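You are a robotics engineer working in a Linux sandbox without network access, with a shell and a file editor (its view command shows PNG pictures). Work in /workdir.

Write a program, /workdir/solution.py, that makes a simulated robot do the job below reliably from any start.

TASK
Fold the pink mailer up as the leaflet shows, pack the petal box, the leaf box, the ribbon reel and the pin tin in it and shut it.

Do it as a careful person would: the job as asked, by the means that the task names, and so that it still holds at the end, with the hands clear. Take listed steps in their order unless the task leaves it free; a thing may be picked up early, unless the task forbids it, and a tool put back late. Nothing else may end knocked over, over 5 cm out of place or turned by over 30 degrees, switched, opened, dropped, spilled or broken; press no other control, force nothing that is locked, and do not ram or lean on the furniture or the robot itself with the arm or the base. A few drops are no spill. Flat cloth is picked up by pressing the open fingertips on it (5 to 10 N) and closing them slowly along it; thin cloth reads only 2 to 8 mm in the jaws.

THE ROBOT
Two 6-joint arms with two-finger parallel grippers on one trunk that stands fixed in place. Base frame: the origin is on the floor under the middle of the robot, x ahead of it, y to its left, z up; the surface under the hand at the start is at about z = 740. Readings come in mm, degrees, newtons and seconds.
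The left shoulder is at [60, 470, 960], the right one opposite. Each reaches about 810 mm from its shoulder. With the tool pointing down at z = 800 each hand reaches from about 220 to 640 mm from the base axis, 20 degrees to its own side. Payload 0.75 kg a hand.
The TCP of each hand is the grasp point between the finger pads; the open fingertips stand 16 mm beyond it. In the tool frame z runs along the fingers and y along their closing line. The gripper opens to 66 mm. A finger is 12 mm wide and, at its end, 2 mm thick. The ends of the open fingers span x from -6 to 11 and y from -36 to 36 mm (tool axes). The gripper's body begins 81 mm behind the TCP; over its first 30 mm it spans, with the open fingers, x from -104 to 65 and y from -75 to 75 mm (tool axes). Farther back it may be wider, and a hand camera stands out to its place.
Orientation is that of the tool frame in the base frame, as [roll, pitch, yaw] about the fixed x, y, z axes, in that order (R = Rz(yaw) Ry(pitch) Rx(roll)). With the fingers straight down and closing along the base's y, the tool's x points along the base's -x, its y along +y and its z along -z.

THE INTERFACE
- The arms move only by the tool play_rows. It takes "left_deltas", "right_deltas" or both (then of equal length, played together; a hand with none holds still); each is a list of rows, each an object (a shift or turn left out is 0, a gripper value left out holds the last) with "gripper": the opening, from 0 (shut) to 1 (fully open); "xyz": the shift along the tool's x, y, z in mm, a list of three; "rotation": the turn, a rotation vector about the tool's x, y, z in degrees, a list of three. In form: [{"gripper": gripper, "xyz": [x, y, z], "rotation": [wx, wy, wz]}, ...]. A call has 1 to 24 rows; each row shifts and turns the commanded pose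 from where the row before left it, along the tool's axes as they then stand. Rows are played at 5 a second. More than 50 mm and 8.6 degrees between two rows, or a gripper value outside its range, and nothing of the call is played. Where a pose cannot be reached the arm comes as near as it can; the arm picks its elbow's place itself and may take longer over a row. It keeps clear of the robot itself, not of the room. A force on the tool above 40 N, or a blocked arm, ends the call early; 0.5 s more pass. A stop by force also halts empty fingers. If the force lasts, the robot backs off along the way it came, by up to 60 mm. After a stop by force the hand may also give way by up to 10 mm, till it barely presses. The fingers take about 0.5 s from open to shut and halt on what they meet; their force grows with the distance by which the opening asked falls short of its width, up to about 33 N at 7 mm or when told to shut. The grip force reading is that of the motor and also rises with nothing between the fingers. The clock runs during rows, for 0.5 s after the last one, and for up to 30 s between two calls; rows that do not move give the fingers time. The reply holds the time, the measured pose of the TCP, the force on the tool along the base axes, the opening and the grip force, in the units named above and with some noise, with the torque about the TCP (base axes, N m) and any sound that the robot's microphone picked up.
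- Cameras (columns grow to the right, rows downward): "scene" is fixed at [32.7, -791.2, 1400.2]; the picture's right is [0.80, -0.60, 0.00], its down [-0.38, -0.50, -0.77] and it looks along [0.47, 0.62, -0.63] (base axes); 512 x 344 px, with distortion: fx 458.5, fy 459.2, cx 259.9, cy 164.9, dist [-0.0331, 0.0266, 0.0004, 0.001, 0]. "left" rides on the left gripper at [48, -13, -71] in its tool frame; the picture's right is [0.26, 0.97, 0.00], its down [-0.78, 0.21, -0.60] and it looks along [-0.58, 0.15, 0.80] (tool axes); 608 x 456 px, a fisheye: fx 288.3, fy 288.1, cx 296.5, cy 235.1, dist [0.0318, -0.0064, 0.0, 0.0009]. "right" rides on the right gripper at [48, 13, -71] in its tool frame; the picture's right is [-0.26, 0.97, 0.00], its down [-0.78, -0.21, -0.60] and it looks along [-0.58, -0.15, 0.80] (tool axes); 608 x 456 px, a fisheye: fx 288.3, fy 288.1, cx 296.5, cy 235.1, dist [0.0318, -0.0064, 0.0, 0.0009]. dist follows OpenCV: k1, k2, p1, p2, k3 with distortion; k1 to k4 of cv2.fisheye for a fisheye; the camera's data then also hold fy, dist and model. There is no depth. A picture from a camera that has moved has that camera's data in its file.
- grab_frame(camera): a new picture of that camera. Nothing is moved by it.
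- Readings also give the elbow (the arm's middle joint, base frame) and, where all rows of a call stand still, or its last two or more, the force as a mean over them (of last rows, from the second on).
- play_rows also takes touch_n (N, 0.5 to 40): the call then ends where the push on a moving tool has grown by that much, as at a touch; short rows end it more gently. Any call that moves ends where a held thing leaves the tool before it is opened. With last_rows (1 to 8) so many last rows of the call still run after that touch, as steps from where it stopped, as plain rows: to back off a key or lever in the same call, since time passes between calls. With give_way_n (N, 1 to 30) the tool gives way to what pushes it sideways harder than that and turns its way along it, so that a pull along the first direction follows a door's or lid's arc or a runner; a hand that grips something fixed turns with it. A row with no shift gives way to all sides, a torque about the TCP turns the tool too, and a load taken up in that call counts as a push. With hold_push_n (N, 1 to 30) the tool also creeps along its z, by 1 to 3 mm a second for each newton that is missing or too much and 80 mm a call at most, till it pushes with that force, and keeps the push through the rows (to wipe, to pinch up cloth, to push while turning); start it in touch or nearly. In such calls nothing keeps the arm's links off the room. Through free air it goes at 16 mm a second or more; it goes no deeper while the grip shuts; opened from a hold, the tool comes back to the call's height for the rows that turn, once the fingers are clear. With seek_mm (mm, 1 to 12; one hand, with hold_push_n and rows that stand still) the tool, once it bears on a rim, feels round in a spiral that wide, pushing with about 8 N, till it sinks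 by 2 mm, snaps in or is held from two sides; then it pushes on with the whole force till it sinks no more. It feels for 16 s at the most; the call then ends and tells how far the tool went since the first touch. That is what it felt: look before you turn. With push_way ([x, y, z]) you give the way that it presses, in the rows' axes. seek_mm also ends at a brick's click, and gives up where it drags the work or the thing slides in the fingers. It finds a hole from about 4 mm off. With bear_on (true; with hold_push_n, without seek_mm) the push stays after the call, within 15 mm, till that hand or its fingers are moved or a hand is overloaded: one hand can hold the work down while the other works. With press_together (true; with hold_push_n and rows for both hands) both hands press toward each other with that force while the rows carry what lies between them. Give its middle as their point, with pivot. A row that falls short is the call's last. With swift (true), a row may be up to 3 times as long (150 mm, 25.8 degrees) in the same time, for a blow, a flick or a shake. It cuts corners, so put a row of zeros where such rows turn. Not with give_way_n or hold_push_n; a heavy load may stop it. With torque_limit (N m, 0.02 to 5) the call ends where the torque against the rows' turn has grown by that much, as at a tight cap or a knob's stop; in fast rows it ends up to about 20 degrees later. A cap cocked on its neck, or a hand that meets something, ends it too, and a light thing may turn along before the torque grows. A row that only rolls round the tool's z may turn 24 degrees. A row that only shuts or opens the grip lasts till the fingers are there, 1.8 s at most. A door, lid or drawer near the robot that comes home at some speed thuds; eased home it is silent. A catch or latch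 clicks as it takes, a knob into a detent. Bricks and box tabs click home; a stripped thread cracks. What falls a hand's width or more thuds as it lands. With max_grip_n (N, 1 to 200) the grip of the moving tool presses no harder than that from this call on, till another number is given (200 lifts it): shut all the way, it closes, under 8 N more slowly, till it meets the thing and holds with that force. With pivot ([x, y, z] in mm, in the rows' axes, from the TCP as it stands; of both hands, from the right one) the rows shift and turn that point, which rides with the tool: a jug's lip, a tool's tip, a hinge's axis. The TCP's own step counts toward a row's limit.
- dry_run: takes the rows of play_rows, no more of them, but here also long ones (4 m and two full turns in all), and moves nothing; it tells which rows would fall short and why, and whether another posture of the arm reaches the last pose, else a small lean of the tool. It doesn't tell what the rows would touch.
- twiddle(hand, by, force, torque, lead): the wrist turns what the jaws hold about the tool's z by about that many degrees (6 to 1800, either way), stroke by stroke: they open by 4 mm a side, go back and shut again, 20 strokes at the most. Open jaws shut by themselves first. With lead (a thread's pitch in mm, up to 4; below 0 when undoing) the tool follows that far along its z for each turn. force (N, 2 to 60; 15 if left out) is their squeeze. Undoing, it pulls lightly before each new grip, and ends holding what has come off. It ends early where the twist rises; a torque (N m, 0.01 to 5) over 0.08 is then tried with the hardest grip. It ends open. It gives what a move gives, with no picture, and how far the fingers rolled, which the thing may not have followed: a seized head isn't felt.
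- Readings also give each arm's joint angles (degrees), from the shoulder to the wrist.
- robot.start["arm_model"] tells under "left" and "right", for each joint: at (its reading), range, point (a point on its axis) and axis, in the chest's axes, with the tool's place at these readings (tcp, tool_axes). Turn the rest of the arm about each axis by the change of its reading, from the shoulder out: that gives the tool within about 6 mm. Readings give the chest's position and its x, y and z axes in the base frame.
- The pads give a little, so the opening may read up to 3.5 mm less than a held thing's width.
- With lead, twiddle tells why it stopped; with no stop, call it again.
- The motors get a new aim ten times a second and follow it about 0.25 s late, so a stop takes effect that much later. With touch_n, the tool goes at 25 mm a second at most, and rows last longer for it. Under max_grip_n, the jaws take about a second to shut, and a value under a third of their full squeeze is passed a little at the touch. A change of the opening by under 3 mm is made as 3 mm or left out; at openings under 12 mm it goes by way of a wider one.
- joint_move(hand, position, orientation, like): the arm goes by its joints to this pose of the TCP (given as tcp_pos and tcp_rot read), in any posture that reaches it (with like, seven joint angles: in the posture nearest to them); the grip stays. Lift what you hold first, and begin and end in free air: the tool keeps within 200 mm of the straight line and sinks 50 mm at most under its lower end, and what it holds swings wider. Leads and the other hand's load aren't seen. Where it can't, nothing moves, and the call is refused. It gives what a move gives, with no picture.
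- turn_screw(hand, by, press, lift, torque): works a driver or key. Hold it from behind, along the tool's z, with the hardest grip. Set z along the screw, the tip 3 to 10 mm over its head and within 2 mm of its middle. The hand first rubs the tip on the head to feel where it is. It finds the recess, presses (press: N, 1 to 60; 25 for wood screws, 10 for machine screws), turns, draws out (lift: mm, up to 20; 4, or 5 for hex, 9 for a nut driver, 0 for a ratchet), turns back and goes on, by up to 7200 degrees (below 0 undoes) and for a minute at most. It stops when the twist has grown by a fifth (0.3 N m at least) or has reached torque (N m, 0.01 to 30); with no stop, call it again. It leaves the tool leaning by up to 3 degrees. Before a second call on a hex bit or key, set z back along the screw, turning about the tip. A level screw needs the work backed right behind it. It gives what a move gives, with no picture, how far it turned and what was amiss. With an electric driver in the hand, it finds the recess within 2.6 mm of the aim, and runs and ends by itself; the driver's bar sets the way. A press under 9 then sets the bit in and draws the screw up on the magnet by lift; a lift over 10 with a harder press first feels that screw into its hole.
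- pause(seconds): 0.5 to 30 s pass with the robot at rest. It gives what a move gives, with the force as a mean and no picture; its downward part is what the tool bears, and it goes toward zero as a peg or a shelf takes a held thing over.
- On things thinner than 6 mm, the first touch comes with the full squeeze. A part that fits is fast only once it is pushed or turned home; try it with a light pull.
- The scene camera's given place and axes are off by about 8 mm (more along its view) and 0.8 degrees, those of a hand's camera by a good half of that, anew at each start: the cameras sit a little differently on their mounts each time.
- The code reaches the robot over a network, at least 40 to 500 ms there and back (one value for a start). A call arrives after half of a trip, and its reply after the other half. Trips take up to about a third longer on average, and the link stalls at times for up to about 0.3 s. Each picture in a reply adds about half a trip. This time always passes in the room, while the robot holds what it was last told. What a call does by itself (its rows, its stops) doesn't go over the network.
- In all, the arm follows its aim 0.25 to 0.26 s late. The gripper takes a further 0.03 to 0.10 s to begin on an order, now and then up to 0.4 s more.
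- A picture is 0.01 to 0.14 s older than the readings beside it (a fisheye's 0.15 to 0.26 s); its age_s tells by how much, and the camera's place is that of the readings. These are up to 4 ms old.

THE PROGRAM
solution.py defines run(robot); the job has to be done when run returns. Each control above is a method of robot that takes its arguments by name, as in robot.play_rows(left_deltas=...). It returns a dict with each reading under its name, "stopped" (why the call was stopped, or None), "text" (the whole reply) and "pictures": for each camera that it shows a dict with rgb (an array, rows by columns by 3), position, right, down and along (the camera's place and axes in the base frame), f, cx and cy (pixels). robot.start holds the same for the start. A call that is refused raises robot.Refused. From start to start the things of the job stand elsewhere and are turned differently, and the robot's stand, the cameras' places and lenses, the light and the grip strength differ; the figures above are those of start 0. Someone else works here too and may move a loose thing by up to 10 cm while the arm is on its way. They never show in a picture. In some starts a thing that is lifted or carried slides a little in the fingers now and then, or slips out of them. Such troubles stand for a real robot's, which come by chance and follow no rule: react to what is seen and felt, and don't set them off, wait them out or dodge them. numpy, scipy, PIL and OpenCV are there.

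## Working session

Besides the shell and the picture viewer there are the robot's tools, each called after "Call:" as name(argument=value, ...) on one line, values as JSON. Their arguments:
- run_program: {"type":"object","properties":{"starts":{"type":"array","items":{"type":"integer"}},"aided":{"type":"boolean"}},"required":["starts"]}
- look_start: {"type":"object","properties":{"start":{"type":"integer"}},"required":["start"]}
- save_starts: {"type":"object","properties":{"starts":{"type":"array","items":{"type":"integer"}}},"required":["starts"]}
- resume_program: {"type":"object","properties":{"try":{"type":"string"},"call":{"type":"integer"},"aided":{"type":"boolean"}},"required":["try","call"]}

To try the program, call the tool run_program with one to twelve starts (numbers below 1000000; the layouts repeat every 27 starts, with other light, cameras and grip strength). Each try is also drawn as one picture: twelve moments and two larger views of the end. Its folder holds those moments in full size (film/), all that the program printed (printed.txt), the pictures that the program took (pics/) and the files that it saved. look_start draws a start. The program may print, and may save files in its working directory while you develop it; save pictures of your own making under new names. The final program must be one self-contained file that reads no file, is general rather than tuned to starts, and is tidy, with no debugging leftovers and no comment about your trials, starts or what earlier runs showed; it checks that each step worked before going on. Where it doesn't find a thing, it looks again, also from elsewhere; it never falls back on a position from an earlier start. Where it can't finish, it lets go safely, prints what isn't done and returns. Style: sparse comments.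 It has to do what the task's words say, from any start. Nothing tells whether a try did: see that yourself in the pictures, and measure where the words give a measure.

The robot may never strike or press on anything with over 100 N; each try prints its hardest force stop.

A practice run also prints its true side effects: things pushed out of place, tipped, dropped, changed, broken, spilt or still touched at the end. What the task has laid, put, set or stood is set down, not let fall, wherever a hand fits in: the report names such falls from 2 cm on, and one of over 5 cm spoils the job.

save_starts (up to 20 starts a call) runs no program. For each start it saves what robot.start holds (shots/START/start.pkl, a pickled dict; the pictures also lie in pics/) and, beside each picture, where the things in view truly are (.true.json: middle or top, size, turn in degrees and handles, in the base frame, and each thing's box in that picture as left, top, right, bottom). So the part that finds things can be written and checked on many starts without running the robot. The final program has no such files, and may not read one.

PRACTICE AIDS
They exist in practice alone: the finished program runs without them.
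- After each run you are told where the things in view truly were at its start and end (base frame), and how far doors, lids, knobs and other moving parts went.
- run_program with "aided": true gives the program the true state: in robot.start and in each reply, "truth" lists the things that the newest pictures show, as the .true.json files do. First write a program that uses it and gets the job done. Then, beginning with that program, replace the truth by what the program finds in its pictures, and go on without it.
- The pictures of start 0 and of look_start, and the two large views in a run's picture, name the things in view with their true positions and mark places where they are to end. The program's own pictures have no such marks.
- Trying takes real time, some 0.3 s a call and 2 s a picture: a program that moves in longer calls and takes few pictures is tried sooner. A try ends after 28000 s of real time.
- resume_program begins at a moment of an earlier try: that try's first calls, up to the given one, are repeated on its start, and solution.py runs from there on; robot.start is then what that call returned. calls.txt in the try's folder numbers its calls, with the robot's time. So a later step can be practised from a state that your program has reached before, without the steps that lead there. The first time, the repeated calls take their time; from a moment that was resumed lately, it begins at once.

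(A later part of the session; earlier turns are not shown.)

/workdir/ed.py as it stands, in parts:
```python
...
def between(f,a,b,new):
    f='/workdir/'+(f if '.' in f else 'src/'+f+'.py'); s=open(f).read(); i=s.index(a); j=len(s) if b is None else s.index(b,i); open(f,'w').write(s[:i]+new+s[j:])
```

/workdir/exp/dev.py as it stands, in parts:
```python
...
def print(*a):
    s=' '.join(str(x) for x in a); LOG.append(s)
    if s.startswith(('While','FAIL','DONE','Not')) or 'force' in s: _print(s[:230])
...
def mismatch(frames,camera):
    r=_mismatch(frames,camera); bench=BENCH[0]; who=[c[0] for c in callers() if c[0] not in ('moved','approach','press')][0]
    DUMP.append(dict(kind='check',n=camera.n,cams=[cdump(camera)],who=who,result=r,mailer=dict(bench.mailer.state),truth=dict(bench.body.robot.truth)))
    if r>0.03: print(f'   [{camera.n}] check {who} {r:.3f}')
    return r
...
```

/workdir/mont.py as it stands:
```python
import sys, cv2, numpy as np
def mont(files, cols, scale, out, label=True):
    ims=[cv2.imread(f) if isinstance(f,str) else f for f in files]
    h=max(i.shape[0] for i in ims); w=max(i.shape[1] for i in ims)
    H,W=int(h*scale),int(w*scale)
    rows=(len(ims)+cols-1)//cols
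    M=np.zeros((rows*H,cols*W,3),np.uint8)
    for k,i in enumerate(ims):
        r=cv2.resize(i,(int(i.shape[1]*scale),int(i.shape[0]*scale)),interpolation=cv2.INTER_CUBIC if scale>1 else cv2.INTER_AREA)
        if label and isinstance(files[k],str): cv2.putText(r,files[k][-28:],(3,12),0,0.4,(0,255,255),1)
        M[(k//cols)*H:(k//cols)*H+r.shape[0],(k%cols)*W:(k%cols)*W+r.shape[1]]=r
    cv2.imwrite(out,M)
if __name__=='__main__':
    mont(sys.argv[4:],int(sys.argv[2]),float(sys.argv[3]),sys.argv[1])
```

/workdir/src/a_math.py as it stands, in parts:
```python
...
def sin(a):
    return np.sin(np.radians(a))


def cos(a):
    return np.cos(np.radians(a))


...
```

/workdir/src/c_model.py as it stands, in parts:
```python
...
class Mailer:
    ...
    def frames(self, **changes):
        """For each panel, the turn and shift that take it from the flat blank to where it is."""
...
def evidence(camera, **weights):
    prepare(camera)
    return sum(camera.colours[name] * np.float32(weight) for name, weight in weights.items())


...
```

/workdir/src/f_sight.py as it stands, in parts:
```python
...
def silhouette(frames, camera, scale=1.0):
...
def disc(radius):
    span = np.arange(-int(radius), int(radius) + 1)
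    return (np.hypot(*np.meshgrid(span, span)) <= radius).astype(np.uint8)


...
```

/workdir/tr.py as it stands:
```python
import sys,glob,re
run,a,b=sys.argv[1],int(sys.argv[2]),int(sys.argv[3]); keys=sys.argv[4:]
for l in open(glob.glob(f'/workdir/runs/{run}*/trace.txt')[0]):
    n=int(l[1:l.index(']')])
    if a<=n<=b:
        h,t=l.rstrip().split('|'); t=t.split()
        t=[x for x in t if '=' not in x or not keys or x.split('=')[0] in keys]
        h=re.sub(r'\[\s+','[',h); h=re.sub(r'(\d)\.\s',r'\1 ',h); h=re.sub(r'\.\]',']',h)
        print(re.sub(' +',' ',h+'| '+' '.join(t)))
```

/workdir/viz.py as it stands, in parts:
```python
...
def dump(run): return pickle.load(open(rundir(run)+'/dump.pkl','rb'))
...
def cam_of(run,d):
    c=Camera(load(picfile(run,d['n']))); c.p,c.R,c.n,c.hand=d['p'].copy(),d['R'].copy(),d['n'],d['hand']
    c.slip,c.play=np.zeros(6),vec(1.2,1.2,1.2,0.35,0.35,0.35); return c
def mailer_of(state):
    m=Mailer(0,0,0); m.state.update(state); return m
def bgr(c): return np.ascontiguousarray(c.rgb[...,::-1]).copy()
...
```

```bash
cd /workdir; sed -n 1,100p src/c_model.py; grep -h "check" runs/060_*/log.txt | awk '{print $3, $4}' | sort | awk '{a[$1]=a[$1]" "$2} END{for(k in a) print k, a[k]}'
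```

```text
# ---------------------------------------------------------------- the mailer

# The mailer's frame: origin in the middle of the floor, x to the right, y toward the lid, z up.
POSE = ('x', 'y', 'yaw')
CARD = 2.8
HALF_L, HALF_W, EAR_X, WALL_H, LID_L, WING_X = 88.3, 54.5, 85.0, 52.8, 105.4, 77.3


def mirrored(points):
    return [(-x, y) for x, y in reversed(points)]


def make_panels():
    """Name: parent, a point and the axis of its crease, outline on the flat blank, cut edges."""
    notch = [(10.3 * cos(a), -107.7 + 10.3 * sin(a)) for a in (180, 135, 90, 45, 0)]
    flap = [(72.6, 212.7), (72.6, 240), (70.1, 249), (63, 256.9), (52, 260.5)]
    slots = [edge for x in (-81.8, 81.8) for y in (-28.6, 28.6) for edge in (
        [(x - 2.2, y - 10.5), (x - 2.2, y + 10.5)], [(x + 2.2, y + 10.5), (x + 2.2, y - 10.5)],
        [(x + 1.5, y - 11.4), (x - 1.5, y - 11.4)], [(x - 1.5, y + 11.4), (x + 1.5, y + 11.4)])]
    rim = [(-85, -107.7)] + notch + [(85, -107.7)]
    panels = {
        'floor': (None, None, None, [(-88.3, -54.5), (88.3, -54.5), (88.3, 54.5), (-88.3, 54.5)], slots),
        'front': ('floor', (0, -54.5), -EX, rim + [(85, -54.5), (-85, -54.5)], [rim]),
        'back': ('floor', (0, 54.5), EX, [(-85, 54.5), (85, 54.5), (85, 107.3), (-85, 107.3)], []),
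        'lid': ('back', (0, 107.3), EX, [(-77.3, 107.3), (77.3, 107.3), (77.3, 212.7), (-77.3, 212.7)], []),
        'flap': ('lid', (0, 212.7), EX, flap + mirrored(flap), [flap + mirrored(flap)])}
    ear = [(85, 58), (131, 58), (135.5, 62), (135.5, 89.5), (110, 104), (85, 105.4)]
    front_ear = [(x, -y) for x, y in reversed(ear)]
    wing = [(77.3, 108.5), (84, 111), (91.6, 115), (100.1, 122.4), (110, 135), (121, 154), (121.1, 191.5), (77.3, 206.7)]
    outer = [(88.3, -56), (141.4, -56), (141.4, 56), (88.3, 56)]
    inner = [(148.1, -51.7), (199.4, -48.9), (199.4, 48.9), (148.1, 51.7)]
    for name, parent, x, outline, cuts in (
            ('front ear', 'front', 85, front_ear, [front_ear]),
            ('back ear', 'back', 85, ear, [ear]),
            ('wing', 'lid', 77.3, wing, [wing[1:]]),
            ('outer', 'floor', 88.3, outer, [outer[:2], outer[2:]]),
            ('top', 'outer', 141.4, [(141.4, -52), (148.1, -51.7), (148.1, 51.7), (141.4, 52)], []),
            ('inner', 'top', 148.1, inner, [inner[:2] + [(199.4, -41)], [(199.4, -15), (199.4, 15)], [(199.4, 41)] + inner[2:]])):
        own = parent in ('outer', 'top')
        panels['right ' + name] = ('right ' * own + parent, (x, 0), -EY, outline, cuts)
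        panels['left ' + name] = ('left ' * own + parent, (-x, 0), EY, mirrored(outline), [mirrored(c) for c in cuts])
    return panels


def edge_samples(cuts, spacing=4.0):
    points, normals = [], []
    for cut in cuts:
        for a, b in zip(np.array(cut[:-1], float), np.array(cut[1:], float)):
            n, t = max(1, int(norm(b - a) / spacing)), unit(b - a)
            points += [np.r_[a + (b - a) * (i + 0.5) / n, 0] for i in range(n)]
            normals += [vec(t[1], -t[0], 0)] * n
    return np.reshape(points, (-1, 3)), np.reshape(normals, (-1, 3))


PANELS = make_panels()
CREASES = [name for name in PANELS if name != 'floor']
EDGES = {name: edge_samples(panel[4]) for name, panel in PANELS.items()}
FLAT_POINTS, FLAT_NORMALS = (np.concatenate([e[i] for e in EDGES.values()]) for i in (0, 1))


class Mailer:
    def __init__(self, x, y, yaw):
        self.state = dict.fromkeys(CREASES, 0.0)
        self.state.update(x=x, y=y, yaw=yaw)

    def frames(self, **changes):
        """For each panel, the turn and shift that take it from the flat blank to where it is."""
        s = {**self.state, **changes}
        out = {'floor': (rot_z(s['yaw']), vec(s['x'], s['y'], TABLE + CARD / 2))}
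        for name in CREASES:
            parent, point, axis = PANELS[name][:3]
            R, p = out[parent]
            turn, point = rot(axis * s[name]), vec(*point, 0)
            out[name] = R @ turn, p + R @ (point - turn @ point)
        return out

    @property
    def place(self):
        return vec(*(self.state[name] for name in POSE))

    @property
    def R(self):
        return rot_z(self.state['yaw'])

    def at(self, x, y, z=0.0):
        """The world's point for a point in the mailer's frame; z counts from the table."""
        return self.R @ vec(x, y, z) + vec(self.state['x'], self.state['y'], TABLE)

    def local(self, p):
        return (p - self.at(0, 0)) @ self.R

    def hand_pose(self, point, lean, camera):
        return self.at(*point), self.R @ leaning(lean, camera)


# ---------------------------------------------------------------- colours and edges in pictures

TABLE_GREEN = vec(109, 132, 109)
tuck  0.032 0.033 0.042 0.043 0.047 0.047 0.051 0.056 0.059 0.063 0.067 0.074 0.076 0.087 0.095 0.102 0.108 0.121 0.126 0.136 0.144 0.162
pry  0.031 0.034 0.036 0.036 0.039 0.040 0.041 0.058
drag  0.038 0.047 0.058 0.067
take_lid  0.073 0.108 0.110 0.118 0.120 0.126 0.128 0.149 0.156 0.164 0.170 0.176 0.184
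raise_back  0.034 0.040 0.041 0.042
check_lid  l l l l l l l r
```

```bash
cd /workdir; cat show.py; cat util.py; cat ed.py; grep -n "check\|While" runs/060_start1/log.txt runs/060_start26/log.txt runs/060_start8/log.txt | cut -c1-160
```

```text
from viz import *
import sys
ims=[]
for a in sys.argv[1:]:
    run,n=a.split(':'); ds=[d for d in dump(run) if d['kind']=='look' and d['n']==int(n)]; d=ds[0]
    m,cs,fit,doubt=restudy(run,d); print(a,round(fit,2),round(d['result'][0],2),cs[-1].slip); ims+=[bgr(cs[-1]),draw(m,cs[-1])]
cv2.imwrite('/workdir/v/a.png',np.vstack([np.hstack(ims[i:i+2]) for i in range(0,len(ims),2)]))
import glob, json, pickle, sys, time
for f in sorted(glob.glob('/workdir/src/[a-y]_*.py')): exec(compile(open(f).read(),f,'exec'))
from mont import mont
np.set_printoptions(precision=1, suppress=True, linewidth=200)
def load(path):
    d=json.load(open(path+'.json')); d['rgb']=cv2.imread(path+'.png')[...,::-1].copy(); return d
def rpy(r): return Rotation.from_euler('xyz', r, degrees=True).as_matrix()
def truth(s):
    th={}
    for c in ['scene','left','right']:
        for t in json.load(open(f'/workdir/shots/{s}/pics/000_{c}.true.json'))['things']: th[t['name']]=t
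    return th
def sub(f,*pairs):
    f='/workdir/'+(f if '.' in f else 'src/'+f+'.py'); s=open(f).read()
    for a,b in zip(pairs[::2],pairs[1::2]):
        assert s.count(a)==1,(f,a,s.count(a)); s=s.replace(a,b)
    open(f,'w').write(s)
def between(f,a,b,new):
    f='/workdir/'+(f if '.' in f else 'src/'+f+'.py'); s=open(f).read(); i=s.index(a); j=len(s) if b is None else s.index(b,i); open(f,'w').write(s[:i]+new+s[j:])
runs/060_start1/log.txt:17:   [135] check pry 0.036
runs/060_start1/log.txt:65:   [492] check take_lid 0.120
runs/060_start1/log.txt:66:While trying to fold the right wing: the mailer has been moved.
runs/060_start1/log.txt:70:   [507] check take_lid 0.118
runs/060_start1/log.txt:71:While trying to fold the right wing: the mailer has been moved.
runs/060_start1/log.txt:83:   [577] check tuck 0.047
runs/060_start1/log.txt:85:   [624] 1306s check_lid l [0.75] M 355,4 -101 (+2.6 +1.2 +0.1 z0 t0) F=90 B=91 L=87(92) T=86 Lfe=90 Lbe=90 Lo=90 Lt=81 Li=98 Lw=101 
runs/060_start26/log.txt:18:   [131] check pry 0.040
runs/060_start26/log.txt:25:   [187] check raise_back 0.034
runs/060_start26/log.txt:68:   [486] check take_lid 0.170
runs/060_start26/log.txt:69:While trying to fold the right wing: the mailer has been moved.
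runs/060_start26/log.txt:73:   [501] check take_lid 0.164
runs/060_start26/log.txt:74:While trying to fold the right wing: the mailer has been moved.
runs/060_start26/log.txt:86:   [572] check tuck 0.051
runs/060_start26/log.txt:89:   [625] 1262s check_lid l [0.29, 0.76] M 352,78 -102 (+1.7 +0.8 +0.5 z0 t0) F=90 B=92 L=63 T=53 Lfe=90 Lbe=90 Lo=90 Lt=81 Li=98 Lw=
runs/060_start26/log.txt:91:   [630] check tuck 0.063
runs/060_start26/log.txt:93:   [638] check tuck 0.056
runs/060_start26/log.txt:94:   [679] 1350s check_lid r [0.74] M 343,83 -97 (+2.7 +3.0 -0.0 z0 t0) F=90 B=91 L=86(92) T=88~ Lfe=90 Lbe=90 Lo=90 Lt=81 Li=98 Lw=10
runs/060_start8/log.txt:13:   [94] check drag 0.047
runs/060_start8/log.txt:16:   [114] check drag 0.067
runs/060_start8/log.txt:19:   [134] check pry 0.039
runs/060_start8/log.txt:22:   [150] check pry 0.041
runs/060_start8/log.txt:29:   [207] check raise_back 0.040
runs/060_start8/log.txt:32:   [227] check raise_back 0.042
runs/060_start8/log.txt:74:   [540] check take_lid 0.176
runs/060_start8/log.txt:75:While trying to fold the right wing: the mailer has been moved.
runs/060_start8/log.txt:79:   [556] check take_lid 0.184
runs/060_start8/log.txt:80:While trying to fold the right wing: the mailer has been moved.
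runs/060_start8/log.txt:92:   [630] check tuck 0.047
runs/060_start8/log.txt:94:   [640] check tuck 0.144
runs/060_start8/log.txt:95:While trying to tuck in the flap: the mailer has been moved.
runs/060_start8/log.txt:99:   [659] check tuck 0.059
runs/060_start8/log.txt:101:   [671] check tuck 0.126
runs/060_start8/log.txt:102:While trying to tuck in the flap: the mailer has been moved.
runs/060_start8/log.txt:107:   [737] 1593s check_lid l [0.71] M 333,6 -109 (-3.9 -0.4 +0.4 z0 t0) F=90 B=91 L=86(92) T=83(88) Lfe=90 Lbe=90 Lo=90 Lt=81(84) Li=9
```

```bash
cd /workdir; cat viz.py; cat > t8.py <<'E'
from viz import *
import sys
ims=[]
for a in sys.argv[1:]:
    run,n=a.split(':'); d=[d for d in dump(run) if d['kind']=='check' and d['n']==int(n)][0]
    c=cams(run,d)[0]; m=Mailer(0,0,0); m.state.update(d['mailer']); fr=m.frames()
    print(a,d['who'],round(mismatch(fr,c),3))
    im=bgr(c).copy(); sh=silhouette(fr,c); cs,_=cv2.findContours(sh,cv2.RETR_LIST,cv2.CHAIN_APPROX_NONE); cv2.drawContours(im,cs,-1,(255,0,0),1)
    wrong=evidence(c, green=1) * cv2.erode(sh, disc(10)) + evidence(c,card=1) * (1 - cv2.dilate(sh, disc(10)))
    im[wrong>0.5]=im[wrong>0.5]*0.5+np.array([0,127,127]); ims.append(im)
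while len(ims)%2: ims.append(ims[0]*0)
cv2.imwrite('/workdir/v/a.png',np.vstack([np.hstack(ims[i:i+2]) for i in range(0,len(ims),2)]))
E
sed -n 100,186p src/c_model.py
```

```text
from util import *
def rundir(run): return glob.glob(f'/workdir/runs/{run}*')[0]
def dump(run): return pickle.load(open(rundir(run)+'/dump.pkl','rb'))
def picfile(run,n):
    calls=[int(l.split()[0]) for l in open(rundir(run)+'/calls.txt') if 'grab_frame' in l]
    files=sorted(glob.glob(rundir(run)+'/pics/*.png'),key=lambda f:int(f.split('/')[-1].split('_')[0]))
    return files[calls.index(n)-len(calls)][:-4]
def cam_of(run,d):
    c=Camera(load(picfile(run,d['n']))); c.p,c.R,c.n,c.hand=d['p'].copy(),d['R'].copy(),d['n'],d['hand']
    c.slip,c.play=np.zeros(6),vec(1.2,1.2,1.2,0.35,0.35,0.35); return c
def mailer_of(state):
    m=Mailer(0,0,0); m.state.update(state); return m
def bgr(c): return np.ascontiguousarray(c.rgb[...,::-1]).copy()
def draw(m,c,reach=3):
    im=bgr(c); P,T,N,o=visible_edges(m.frames(),c); f,n,ok=find_edges(c,P,T,N,reach); uv=c.project(P); v=in_view(c,uv)
    good=ok&(np.abs(((uv-f)*n).sum(1))<1.5)
    for p,g,s in zip(uv,good,v):
        if np.abs(p).max()<2000: cv2.circle(im,tuple(int(round(x*4)) for x in p),5,(0,255,0) if g else (0,0,255) if s else (255,128,0),-1,shift=2)
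    return im
def classes(c):
    prepare(c); im=np.full(c.rgb.shape,128,np.uint8)
    for k,col in dict(green=(0,140,0),card=(200,150,255),red=(0,0,255),yellow=(0,255,255),blue=(255,0,0),dark=(0,0,0),white=(255,255,255)).items(): im[c.colours[k]]=col
    return im
import zlib, io
class _U(pickle.Unpickler):
    def find_class(s, mod, name): return globals()[name] if mod=='devmod' else super().find_class(mod,name)
def checkpoint(run,n=None):
    ck=pickle.load(open(rundir(run)+'/cks.pkl','rb')); return _U(io.BytesIO(zlib.decompress(ck[n or min(ck)]))).load()
LONG={'front':'front wall','back':'back wall','lid':'lid','flap':'tuck flap'}
for _s in HANDS:
    for _k,_v in {'front ear':'front ear','back ear':'back ear','outer':'outer wall','top':'wall top','inner':'inner wall','wing':'lid wing'}.items(): LONG[_s+' '+_k]=_s+' '+_v
def true_state(d):
    T=d['truth']; m=T['pink mailer']; s={k:T[v]['now'] if v in T else 0 for k,v in LONG.items()}; s.update(x=m['centre'][0],y=m['centre'][1],yaw=m['yaw']); return s
def look_at(run,n): return [d for d in dump(run) if d['kind']=='look' and d['n']==n][0]
def restudy(run,d,prior=None,spreads=None):
    cams=[cam_of(run,c) for c in d['cams']]; m=mailer_of(prior or d['prior']); fit,doubt=track(m,cams,spreads or d['spreads']); return m,cams,fit,doubt
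TABLE_GREEN = vec(109, 132, 109)


def prepare(camera):
    """Balances the picture by the table's green and sorts its pixels by colour."""
    if hasattr(camera, 'pink'):
        return
    rgb, gain = camera.rgb.astype(np.float32), np.ones(3, np.float32)
    soft = cv2.blur(rgb, (3, 3))
    for least in (0.012, 0.035):
        pixels = soft[::4, ::4].reshape(-1, 3) * gain
        light = pixels.sum(1)
        table = (pixels[:, 1] - np.maximum(pixels[:, 0], pixels[:, 2]) > least * light) & (light > 150)
        if table.mean() > 0.02:
            gain *= TABLE_GREEN / np.median(pixels[table], 0)
    camera.light = rgb @ gain
    camera.pink = np.maximum(rgb[..., 0] * gain[0] - rgb[..., 1] * gain[1], 0)
    r, g, b = (soft * gain).transpose(2, 0, 1)
    light = r + g + b
    green = (g - np.maximum(r, b) > 0.022 * light + 2.5) & (np.abs(r - b) < 0.1 * light)
    card = (r - g > 0.035 * light + 11) & (g > 0.52 * r) & (b > 0.85 * g)
    red = (g <= 0.52 * r) & (r > 45) & (b < 0.7 * r) & (b > 0.6 * g)
    yellow = (r - b > 0.13 * light) & (g > 0.65 * r) & (g - b > 0.09 * light) & (light > 120)
    blue = (b - r > 0.1 * light) & (b - g > 0.04 * light) & (light > 110)
    plain = ~(green | card | red | yellow | blue)
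    dark = plain & (light < 230)
    camera.colours = dict(green=green, card=card, red=red, crimson=red & (g < 0.42 * r), yellow=yellow, blue=blue, dark=dark, white=plain & (light > 380))
    camera.hidden = cv2.dilate(cv2.erode(dark.astype(np.uint8), np.ones((9, 9))), np.ones((15, 15)))


def evidence(camera, **weights):
    prepare(camera)
    return sum(camera.colours[name] * np.float32(weight) for name, weight in weights.items())


def across(camera, points, tangents, normals):
    """Where edge points show in the picture, the outward way across the edge there, and whether they can be seen."""
    prepare(camera)
    uv = camera.project(points)
    t = camera.project(points + tangents) - uv
    n = np.stack([t[:, 1], -t[:, 0]], 1) / (np.linalg.norm(t, axis=1)[:, None] + 1e-9)
    n *= np.sign(((camera.project(points + normals) - uv) * n).sum(1))[:, None]
    return uv, n, in_view(camera, uv)


def in_view(camera, uv):
    inside = (uv > 4).all(1) & (uv < camera.size - 5).all(1)
    return inside & (map_coordinates(camera.hidden, uv.T[::-1], order=0, cval=1) == 0)


def find_edges(camera, points, tangents, normals, reach):
    """Searches across each projected edge point for the place where pink ends."""
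    uv, n, _ = across(camera, points, tangents, normals)
    s = np.arange(-reach - 4, reach + 4.01, 0.5)
    grid = (uv[:, None] + n[:, None] * s[None, :, None]).transpose(2, 0, 1)[::-1]
    pink, light = (map_coordinates(image, grid, order=1) for image in (camera.pink, camera.light))
    drop = -gaussian_filter1d(pink, 1.5, axis=1, order=1)
    k = (drop * np.exp(-0.5 * (s / (0.9 * reach)) ** 2))[:, 6:-6].argmax(1) + 6
    i = np.arange(len(points))
    before, peak, after = drop[i, k - 1], drop[i, k], drop[i, k + 1]
    found = uv + n * (s[k] + 0.5 * np.clip((before - after) / (2 * (before - 2 * peak + after) - 1e-9), -1, 1))[:, None]
    ok = (pink[i, k - 5] > 0.06 * light[i, k - 5]) & (peak > 1.5) & (peak >= np.maximum(before, after))
    ok &= np.minimum(pink[i, k + 2], pink[i, k + 5]) < 0.6 * pink[i, k - 5]
    return found, n, ok & in_view(camera, found)


def flat_edges(state):
    R = rot_z(state[2])
    normals = FLAT_NORMALS @ R.T
    return FLAT_POINTS @ R.T + vec(state[0], state[1], TABLE + CARD), np.cross(EZ, normals), normals


def solve(residuals, x, prior, spread, scale, rounds=4):
    """Robust least squares with a Gaussian prior; gives the solution, its residuals and its covariance."""
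    x = x.copy()
    for _ in range(rounds):
        r = residuals(x)
        J = np.stack([(residuals(x + 0.02 * e) - r) / 0.02 for e in np.eye(len(x))], 1)
        step = np.zeros(len(x))
        for _ in range(3):
            w = 1 / (scale ** 2 + (r + J @ step) ** 2)
            H = J.T @ (J * w[:, None]) + np.diag(spread ** -2.0)
            step = -np.linalg.solve(H, J.T @ (w * r) + (x - prior) / spread ** 2)
        x += step
        if np.abs(step).max() < 0.3:
            break
    return x, residuals(x), np.linalg.inv(H)
```

```bash
cd /workdir; sed -i 's/c=cams(run,d)\[0\]/c=cam_of(run,d["cams"][0])/' t8.py; python3 t8.py 060_start8:540 060_start8:640 060_start8:114 060_start26:630
```

```text
060_start8:540 take_lid 0.176
060_start8:640 tuck 0.144
060_start8:114 drag 0.067
060_start26:630 tuck 0.063
```

View /workdir/v/a.png

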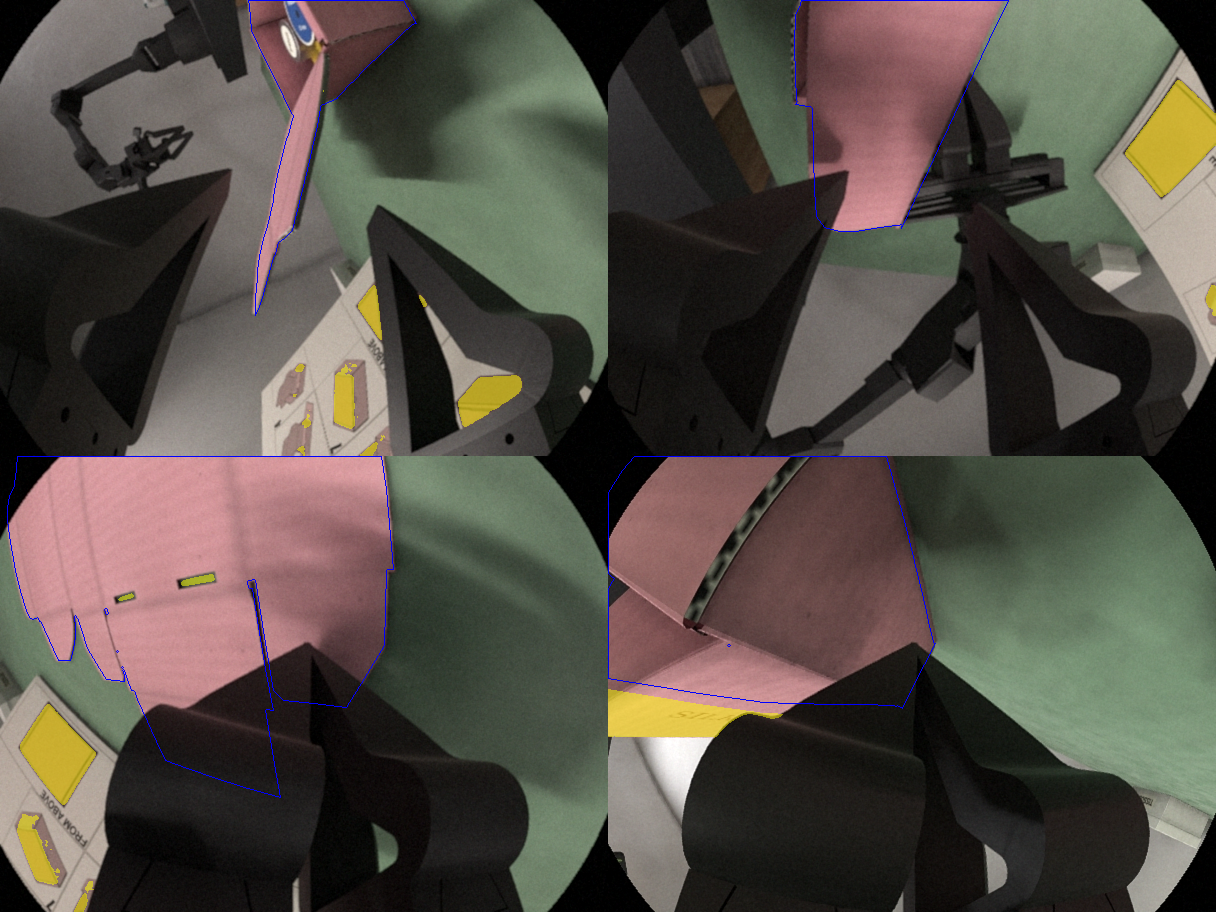

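```bash
cd /workdir; python3 - <<'E'
from ed import *
between('f_sight','def mismatch','def edge_match','''def mismatch(frames, camera):
    """Bare table well inside the mailer's shape and pink that runs on well beyond it, as a share of the mailer's pink."""
    shape, patches = silhouette(frames, camera), cv2.connectedComponents(evidence(camera, card=1).astype(np.uint8))[1]
    card = np.isin(patches, np.unique(patches * shape)[1:])
    wrong = evidence(camera, green=1) * cv2.erode(shape, disc(10)) + card * (1 - cv2.dilate(shape, disc(10)))
    return float(wrong.sum() / (card.sum() + 5000))


''')
E
cat > t9.py <<'E'
from viz import *
import sys, collections
from multiprocessing import Pool
def job(run):
    out=[]; rng=np.random.default_rng(0)
    for d in dump(run):
        if d['kind']!='check': continue
        c=cam_of(run,d['cams'][0]); m=mailer_of(d['mailer']); r=[mismatch(m.frames(),c)]
        for s in (12,25,50,90):
            a=rng.uniform(0,360); r.append(mismatch(m.frames(x=m.state['x']+s*cos(a),y=m.state['y']+s*sin(a)),c))
        out.append((d['who'],run,d['n'],r))
    return out
runs=[g.split('/')[-1] for a in sys.argv[1:] for g in glob.glob(f'/workdir/runs/{a}*')]
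res=sum(Pool(4).map(job,runs),[]); by=collections.defaultdict(list)
for who,run,n,r in res: by[who].append((r,run,n))
np.set_printoptions(precision=3)
for who,v in by.items():
    R=np.array([x[0] for x in v]); k=R[:,0].argmax(); print(f'{who:14} n={len(v):3} max {R[k,0]:.3f} {v[k][1]}:{v[k][2]} p90 {np.percentile(R[:,0],90):.3f} detect',(R[:,1:]>0.08).mean(0).round(2),(R[:,1:]>0.05).mean(0).round(2))
E
OMP_NUM_THREADS=1 python3 t9.py 060
```

```text
drag           n= 12 max 0.003 060_start8:114 p90 0.001 detect [0. 1. 1. 1.] [0.25 1.   1.   1.  ]
pry            n= 18 max 0.007 060_start26:147 p90 0.003 detect [0.06 0.67 1.   1.  ] [0.17 0.78 1.   1.  ]
raise_front    n=  8 max 0.000 060_start6:211 p90 0.000 detect [0.  0.  0.  0.5] [0.   0.   0.25 0.62]
raise_back     n=  9 max 0.000 060_start8:207 p90 0.000 detect [0.22 0.67 1.   1.  ] [0.33 0.78 1.   1.  ]
hold_front     n=  8 max 0.003 060_start20:218 p90 0.002 detect [0.   0.88 0.88 0.88] [0.25 1.   1.   1.  ]
seat           n=  6 max 0.000 060_start8:387 p90 0.000 detect [0. 1. 1. 1.] [0.33 1.   1.   1.  ]
put_in         n= 24 max 0.008 060_start26:368 p90 0.004 detect [0.   0.96 1.   1.  ] [0.04 1.   1.   1.  ]
take_lid       n= 11 max 0.000 060_start8:540 p90 0.000 detect [0.   0.36 0.55 1.  ] [0.09 0.36 1.   1.  ]
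tuck           n= 24 max 0.063 060_start26:630 p90 0.017 detect [0.42 0.46 1.   1.  ] [0.58 0.58 1.   1.  ]
```

```bash
cd /workdir; sed -n 75,96p runs/060_start26/log.txt | cut -c1-220; python3 tr.py 060_start26 556 626 | cut -c1-230 | sed 's/Lfe=90 Lbe=90 Lo=90 Lt=[0-9]* Li=[0-9]*//; s/Rfe=90 Rbe=90 Ro=90 Rt=[0-9]* Ri=[0-9]*//'
```

```text
   [508] 1034s attempt l [0.63] M 366,6 -89 (+1.9 +1.6 +0.2 z0 t0) F=90 B=88 L=-52 T=7 Lfe=90 Lbe=90 Lo=90 Lt=81 Li=98 Lw=-3~ Rfe=90 Rbe=90 Ro=90 Rt=81 Ri=98
   [511] 1040s attempt r [0.7] M 366,6 -89 (+2.0 +1.9 +0.0 z0 t0) F=90 B=89 L=-52 T=7 Lfe=90 Lbe=90 Lo=90 Lt=81 Li=98 Rfe=90 Rbe=90 Ro=90 Rt=81 Ri=98
[512] 1043s fold the right wing
   [522] 1065s take_over_lid r [0.68] M 366,9 -90 (+2.3 +1.9 +0.1 z0 t0) F=90 B=89 L=9 T=7 Lfe=90 Lbe=90 Lo=90 Lt=81 Li=98 Rfe=90 Rbe=90 Ro=90 Rt=81 Ri=98
   [534] 1092s take_over_lid l [0.64] M 366,9 -91 (+2.1 +1.3 +0.4 z0 t0) F=90 B=90 L=9 T=7 Lfe=90 Lbe=90 Lo=90 Lt=81 Li=98 Rfe=90 Rbe=90 Ro=90 Rt=81 Ri=98 Rw=172
[534] 1092s fold the left wing
   [550] 1128s fold_far_wing l [0.61] M 365,8 -90 (+2.3 +1.0 +0.5 z0 t0) F=90 B=91 L=25 T=7 Lfe=90 Lbe=90 Lo=90 Lt=81 Li=98 Lw=101 Rfe=90 Rbe=90 Ro=90 Rt=81 Ri=98 Rw=172
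[550] 1128s fold the flap
   [558] 1148s fold_flap l [0.67] M 370,8 -94 (+2.0 +1.6 +0.7 z0 t0) F=90 B=91 L=26 T=61 Lfe=90 Lbe=90 Lo=90 Lt=81 Li=98 Lw=102 Rfe=90 Rbe=90 Ro=90 Rt=81 Ri=98 Rw=172
[558] 1148s tuck in the flap
   [567] 1165s tuck r [0.72] M 364,10 -99 (+2.3 +2.6 +0.1 z0 t0) F=90 B=91 L=6 T=61 Lfe=90 Lbe=90 Lo=90 Lt=81 Li=98 Lw=102 Rfe=90 Rbe=90 Ro=90 Rt=81 Ri=98 Rw=102
   [572] check tuck 0.051
   [575] 1180s tuck l [0.71] M 364,8 -99 (+1.7 +1.1 +0.2 z0 t0) F=90 B=91 L=6 T=61 Lfe=90 Lbe=90 Lo=90 Lt=81 Li=98 Lw=102 Rfe=90 Rbe=90 Ro=90 Rt=81 Ri=98 Rw=103
     [610] {'stopped': 'stopped in row 3 (left hand): the held thing left the tool; the commanded pose is now the measured one', 'stopped in row 3 (left hand)': 'the held thing left the tool; the commanded pose 
   [625] 1262s check_lid l [0.29, 0.76] M 352,78 -102 (+1.7 +0.8 +0.5 z0 t0) F=90 B=92 L=63 T=53 Lfe=90 Lbe=90 Lo=90 Lt=81 Li=98 Lw=101 Rfe=90 Rbe=90 Ro=90 Rt=81 Ri=98 Rw=103~
[625] 1262s tuck in the flap
   [630] check tuck 0.063
   [633] 1277s tuck r [0.53] M 352,76 -101 (+2.2 +1.9 +0.3 z0 t0) F=90 B=92 L=62(49) T=53 Lfe=90 Lbe=90 Lo=90 Lt=81 Li=98 Lw=101 Rfe=90 Rbe=90 Ro=90 Rt=81 Ri=98 Rw=103~
   [638] check tuck 0.056
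   [679] 1350s check_lid r [0.74] M 343,83 -97 (+2.7 +3.0 -0.0 z0 t0) F=90 B=91 L=86(92) T=88~ Lfe=90 Lbe=90 Lo=90 Lt=81 Li=98 Lw=101 Rfe=90 Rbe=90 Ro=90 Rt=81 Ri=98 Rw=103~
DONE
[683] 1360s real 1905s cpu 20 M340,80,741 -97 t0 F=89 B=91 L=92 T=88 Lfe=90 Lbe=90 Lo=90 Lt=83 Li=96 Lw=102
[556] attempt>fold_flap:2237 l p[-19.3 9.4 201.6] e[-0.3 -0 -2.4] F[1 0 -3] w56.9 | M368,6,741 -95 t0 F=90 B=91 L=27 T=61  Rw=172
[557] look>swing:1223 l p[-130.4 -5.2 134.8] e[-0.6 0.9 -0.2] F[5 5 -1] w65.9 | M368,6,741 -95 t0 B=91 L=27 T=61 Lw=102  Rw=172
[559] park>swing:1223 l p[-357.2 -87.8 212 ] e[-0.3 -0.6 2 ] F[2 5 2] w65.9 | M368,6,741 -95 t0 F=90 B=91 L=26 T=61  Rw=172
[560] tuck>open_fork:2161 r p[45.4 27.3 111.4] e[1.8 0.2 1.3] F[-1 2 -2] w5.8 | M371,8,744 -95 t2 F=90 B=91 L=22 T=61  Rw=172
[561] tuck>open_fork:2162 r p[44.6 6.1 100.1] e[1.1 2.2 1.9] F[-1 2 3] w65.9 | M365,11,741 -97 t0 F=90 B=91 L=14 T=61  Rw=104
[562] open_fork>let_go:1257 r p[44.7 5.9 99.9] e[1.2 2 1.7] F[-1 2 2] w65.9 | M365,11,741 -97 t0 F=90 B=91 L=14 T=61  Rw=103
[563] open_fork>let_go:1261 r p[94.5 -0 117.7] e[-0.5 0.3 0.4] F[-3 3 -5] w65.5 | M362,7,741 -99 t0 F=90 B=91 L=7 T=61  Rw=103
[564] look>swing:1223 r p[95.5 0.9 168.6] e[0.5 1.2 1.3] F[-4 4 -4] w65.5 | M362,7,741 -99 t0 F=90 B=91 L=7 T=61  Rw=103
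[565] look>swing:1223 r p[132.2 5.3 184.6] e[0.7 0.5 -0.4] F[-0 0 -3] w65.5 | M362,7,741 -99 t0 B=91 L=7 T=61 Lw=102  Rw=103
[566] look>swing:1223 r p[132.2 4.7 135.7] e[0.7 -0.2 0.7] F[-1 1 3] w65.5 | M362,7,741 -99 t0 F=90 B=91 L=7 T=61  Rw=103
[568] park>swing:1223 l p[-348.8 -110.2 211.6] e[-1.1 -0.9 1.6] F[2 1 0] w65.9 | M362,7,741 -99 t0 F=90 B=91 L=7 T=61  Rw=103
[569] travel>swing:1223 r p[99.1 113.6 114.1] e[0.1 -0.1 1.9] F[3 -8 2] w0.0 | M362,7,741 -99 t0 B=91 L=7 T=61 Lw=102  Rw=103
[570] travel>swing:1223 r p[49.5 86.2 54.4] e[0.9 1 1.5] F[6 -6 3] w0.0 | M362,7,741 -99 t0 B=91 L=7 T=61 Lw=102  Rw=103
[571] tuck>approach:1237 r p[27.3 70.7 35.9] e[0.3 -0.3 -0.1] F[6 -6 4] w0.0 | M362,7,741 -99 t0 B=91 L=7 Lbe=90 Lw=102  Rw=103
[573] attempt>tuck:2291 r p[28 59 32.4] e[1 -0 -3.6] F[-6 8 -5] w0.0 | M362,7,741 -99 t0 F=90 B=91 L=7 Lbe=90  Rw=103
[574] look>swing:1223 l p[-126.7 -35.2 134.4] e[-2.1 -0.5 -0.6] F[-3 -5 2] w65.9 | M362,7,741 -99 t0 B=91 L=7 Lt=83 Lw=102  Rw=103
[576] attempt>tuck:2294 r p[27.3 57.6 32.2] e[0.3 -1.4 -3.8] F[-6 6 -5] w0.0 | M362,7,741 -99 t0 B=91 L=7 Lt=83 Lw=102  Rw=103
[577] travel>swing:1223 l p[-127.1 -34.5 184.7] e[-0.9 -0.3 -0.3] F[-1 0 -3] w43.9 | M362,7,741 -99 t0 F=90 B=91 L=7 Lw=102  Rw=103
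[578] travel>swing:1223 l p[11.7 30.9 214.6] e[-0.3 -0.2 1.3] F[-7 -8 -2] w43.9 | M362,7,741 -99 t0 F=90 B=91 L=7 T=61  Rw=103
[579] tuck>approach:1237 l p[13.1 30.5 186.9] e[1.1 -0.7 1.5] F[1 1 3] w43.9 | M362,7,741 -99 t0 F=90 B=91 L=7 T=61  Rw=103
[580] approach>settle:455 l p[12.2 30.2 182.8] e[0.2 -0.9 -2.5] F[6 9 1] w43.9 | M362,7,741 -99 t0 F=90 B=91 L=7 T=61  Rw=103
[581] approach>settle:455 l p[12.4 30.4 183.3] e[0.4 -0.7 -2 ] F[-1 -0 -4] w43.9 | M362,7,741 -99 t0 F=90 B=91 L=7 T=61  Rw=103
[582] approach>settle:455 l p[12.9 31.9 185.4] e[0.9 0.8 0.1] F[2 3 -2] w43.9 | M362,7,741 -99 t0 F=90 B=91 L=7 T=61  Rw=103
[584] attempt>tuck:2299 l p[11.6 30.5 175.6] e[-0.4 -0.6 2.3] F[1 1 5] w43.9 | M362,7,741 -99 t0 B=91 L=7 T=63 Lw=102  Rw=103
[585] tuck>insist:469 l p[12 30.2 174.8] e[-0 -0.9 1.5] F[-0 1 4] w43.9 r p[27.4 58.1 33.6] e[0.4 -0.9 -2.4] F[-4 4 -4] w0.0 | M362,7,741 -99 t0 B=91 L=7 T=65 Lw=102  Rw=103
[586] tuck>insist:469 l p[11.9 30.3 173.5] e[-0.1 -0.8 0.2] F[-0 -1 4] w43.9 r p[26.6 58.4 34.8] e[-0.4 -0.6 -1.2] F[-5 6 -4] w0.0 | M362,7,741 -99 t0 B=91 L=7 T=66 Lw=102  Rw=103
[587] attempt>tuck:2299 l p[11.9 2.7 151.4] e[-0.1 -0.4 -1.2] F[6 6 1] w43.9 | M362,7,741 -99 t0 B=91 L=22 T=77 Lw=102  Rw=103
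[588] attempt>tuck:2299 l p[13 -13.1 125.2] e[1 -1.3 -0.3] F[5 5 1] w43.9 | M363,7,741 -99 t0 B=91 L=35 T=89 Lw=102  Rw=103
[589] tuck>insist:469 l p[12.9 -14.1 124.8] e[0.9 -2.3 -0.7] F[4 3 -2] w43.9 | M363,7,741 -99 t0 B=91 L=36 T=88 Lw=102  Rw=103
[590] tuck>insist:469 l p[12.9 -15 124.6] e[0.9 -3.2 -0.9] F[2 2 -1] w43.9 | M363,7,741 -99 t0 B=91 L=36 T=86 Lw=102  Rw=103
[591] attempt>tuck:2299 l p[14.2 -17 106.9] e[2.2 -1.4 2.3] F[5 4 2] w41.4 | M365,6,741 -99 t0 F=90 B=91 L=46 T=101 Lw=102 Rbe=90 Ro=90 Rt=82 Ri=97 Rw=103
[592] tuck>insist:469 l p[13.4 -17 106.3] e[1.4 -1.5 1.7] F[5 3 2] w41.4 | M365,7,741 -99 t0 F=90 B=91 L=46 T=101 Lw=102 Rbe=90 Ro=90 Rt=82 Ri=97 Rw=103
[593] tuck>insist:469 l p[13.2 -17.1 106.1] e[1.2 -1.6 1.6] F[5 3 2] w41.4 | M366,7,741 -100 t0 F=90 B=91 L=46 T=101 Lw=102 Rbe=90 Ro=90 Rt=82 Ri=97 Rw=103
[594] attempt>tuck:2299 l p[12.1 -21.5 92 ] e[0.1 -1.3 -1.9] F[5 3 -0] w38.9 | M367,7,741 -100 t0 F=90 B=91 L=57 T=106 Lw=102 Rbe=90 Ro=90 Rt=82 Ri=97 Rw=103
[595] tuck>insist:469 l p[11.9 -21.6 92 ] e[-0.1 -1.4 -1.8] F[5 3 1] w38.9 r p[27.9 61.8 37.2] e[0.9 2.8 1.2] F[-1 3 -3] w0.0 | M368,7,741 -101 t0 F=90 B=91 L=57 T=105 Lw=102 Rbe=90 Ro=90 Rt=82 Ri=97 Rw=103
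[596] tuck>insist:469 l p[11.3 -22.2 92.6] e[-0.7 -2 -1.3] F[4 1 -1] w38.9 r p[28.1 61.7 37.2] e[1.1 2.7 1.2] F[-1 3 -2] w0.0 | M368,8,741 -101 t0 F=90 B=91 L=57 T=104 Lw=102 Rbe=90 Ro=90 Rt=82 Ri=97 Rw=103
[597] attempt>tuck:2299 l p[11.9 -24.9 84.2] e[-0.1 -0.4 -0.4] F[4 3 -1] w38.9 | M368,7,741 -101 t0 F=90 B=91 L=63 T=106 Lw=102 Rbe=90 Ro=90 Rt=82 Ri=97 Rw=103
[598] tuck>insist:469 r p[28.1 61.9 37.6] e[1.1 2.9 1.6] F[0 2 -2] w0.0 | M368,7,741 -101 t0 F=90 B=91 L=63 T=105 Lw=102 Rbe=90 Ro=90 Rt=82 Ri=97 Rw=103
[599] tuck>insist:469 r p[28 62.4 37.7] e[1 3.4 1.7] F[-4 7 -2] w0.0 | M369,7,741 -102 t0 F=90 B=91 L=63 T=103 Lw=102 Rbe=90 Ro=90 Rt=82 Ri=97 Rw=103
[600] attempt>tuck:2299 l p[13.6 -24.9 80.4] e[1.6 0.8 4.8] F[-1 -2 8] w42.5 | M369,6,741 -102 t0 F=90 B=91 L=64 T=104 Lw=102 Rbe=90 Ro=90 Rt=82 Ri=97 Rw=103
[601] tuck>insist:469 l p[13.7 -25 79.9] e[1.7 0.7 4.4] F[-3 -4 8] w42.5 r p[28.4 62.7 36.9] e[1.4 3.7 0.9] F[-1 5 -1] w0.0 | M369,6,741 -102 t0 F=90 B=91 L=64 T=104 Lw=102 Rbe=90 Ro=90 Rt=82 Ri=97 Rw=103
[602] tuck>insist:469 l p[13.8 -25 79.9] e[1.8 0.8 4.3] F[-1 -3 12] w42.5 r p[28.4 62.6 36.8] e[1.4 3.6 0.8] F[-0 6 0] w0.0 | M369,6,741 -102 t0 F=90 B=91 L=64 T=104 Lw=102 Rbe=90 Ro=90 Rt=82 Ri=97 Rw=103
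[603] attempt>tuck:2299 l p[14.2 -24.5 78.6] e[2.2 1.2 9.2] F[-3 -4 14] w45.0 | M369,6,741 -102 t0 F=91 B=91 L=64 T=103  Rw=103
[604] tuck>insist:469 l p[14.3 -24.4 78.3] e[2.3 1.2 8.9] F[-3 -5 16] w45.4 r p[28.5 62.7 36.8] e[1.5 3.7 0.8] F[-2 8 -0] w0.0 | M369,6,741 -102 t0 F=91 B=91 L=64 T=103  Rw=103
[605] tuck>insist:469 l p[14.3 -24.4 78.3] e[2.3 1.3 8.9] F[-3 -4 15] w45.4 r p[28.5 62.8 36.8] e[1.5 3.8 0.8] F[-3 9 -0] w0.0 | M369,6,741 -102 t0 F=91 B=91 L=64 T=103  Rw=103
[606] attempt>tuck:2299 l p[14.8 -24.4 76.8] e[2.8 1.9 11.9] F[-6 -6 19] w48.6 | M369,6,741 -102 t0 F=90 B=91 L=64 T=102  Rw=103
[607] tuck>insist:469 l p[14.7 -24.4 76.8] e[2.7 1.9 11.9] F[-8 -6 19] w48.2 r p[28.4 62.7 36.7] e[1.4 3.7 0.7] F[-0 6 -1] w0.0 | M369,6,741 -102 t0 F=90 B=91 L=64 T=102  Rw=103
[608] tuck>insist:469 l p[14.9 -24.3 76.8] e[2.9 2 12 ] F[-8 -7 19] w48.2 r p[28.5 62.8 36.7] e[1.5 3.8 0.7] F[0 7 -1] w0.0 | M369,6,741 -102 t0 F=90 B=91 L=64 T=102  Rw=103
[609] attempt>tuck:2306 l p[15.7 -26.4 72.4] e[3.7 8 13.5] F[-3 -3 12] w60.8 r p[28.8 62.3 37.1] e[1.8 3.3 1.1] F[0 1 1] w0.0 | M369,6,741 -102 t0 F=88 B=91 L=64 T=94  Rw=103
[613] attempt>tuck:2306 l p[10 -37.3 54.5] e[-2 -0.5 -2.5] F[-4 -4 6] w59.8 r p[27.6 61.4 38.8] e[0.6 2.4 2.8] F[2 -2 1] w0.0 | M366,11,741 -102 t0 F=90 B=91 L=85 T=56  Rw=103
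[614] attempt>tuck:2306 l p[10.6 -36.6 58.1] e[-1.4 2.1 2.4] F[-6 -6 10] w59.8 r p[27.5 61.3 38.9] e[0.5 2.3 2.9] F[1 -1 0] w0.0 | M367,9,741 -102 t0 F=91 B=91 L=86 T=50  Rw=103
[615] attempt>tuck:2306 l p[12.1 -35.2 60 ] e[0.1 3.8 8.2] F[-9 -9 15] w59.0 r p[27.5 61.3 38.9] e[0.5 2.3 2.9] F[1 -1 -0] w0.0 | M368,8,741 -102 t0 F=91 B=91 L=86 T=43  Rw=103
[616] attempt>tuck:2307 l p[11.3 -34.9 58.8] e[-0.7 4.2 7.1] F[-7 -7 21] w59.4 | M368,8,741 -102 t0 F=91 B=91 L=87 T=37  Rw=103
[618] tuck>let_go:1257 l p[14.9 -33.3 59.7] e[2.9 5.8 8 ] F[-4 -4 7] w59.4 | M369,5,741 -101 t0 F=91 B=91 L=87 T=39  Rw=103
[619] tuck>let_go:1261 l p[10.8 -37.6 99 ] e[-1.2 1.5 -2.8] F[-1 -0 -4] w59.8 | M365,8,741 -102 t0 F=91 B=91 L=59 T=51 Lw=102 Rbe=90 Ro=90 Rt=82 Ri=97 Rw=103
[620] tuck>let_go:1257 r p[27.6 61.8 39.1] e[0.6 2.8 3.1] F[0 -1 0] w0.0 | M365,8,741 -102 t0 F=91 B=91 L=59 T=51 Lw=102 Rbe=90 Ro=90 Rt=82 Ri=97 Rw=103
[621] tuck>let_go:1261 r p[54.7 84.1 54.2] e[-1.1 -1.2 -4.3] F[-4 4 -5] w0.0 | M365,8,741 -102 t0 F=91 B=91 L=59 T=51 Lw=102 Rbe=90 Ro=90 Rt=82 Ri=97 Rw=103
[622] park>swing:1223 r p[380.8 4.4 210.6] e[-1.1 -0.2 0.6] F[-4 3 1] w0.0 | M365,8,741 -102 t0 F=91 L=58 T=52 Lt=83 Lw=102 Rfe=90 Ro=90 Rt=82 Ri=97 Rw=103
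[623] look>swing:1223 l p[-145.4 -41.6 119.1] e[-0.2 1 -0.9] F[2 6 -3] w65.9 | M351,77,741 -102 t0 F=91 B=91 L=49 T=52  Lw=102
[624] look>swing:1223 l p[-146.4 -43.8 67.2] e[-1.2 -1.2 -2.8] F[-0 -3 3] w65.9 | M350,77,741 -102 t0 F=91 B=91 L=63 T=52  Lw=102
[626] park>swing:1223 r p[449 47.6 210 ] e[1.9 -1.2 0 ] F[0 -0 1] w0.0 | M350,77,741 -102 t0 F=91 B=91 L=63 T=52  Lw=102
```

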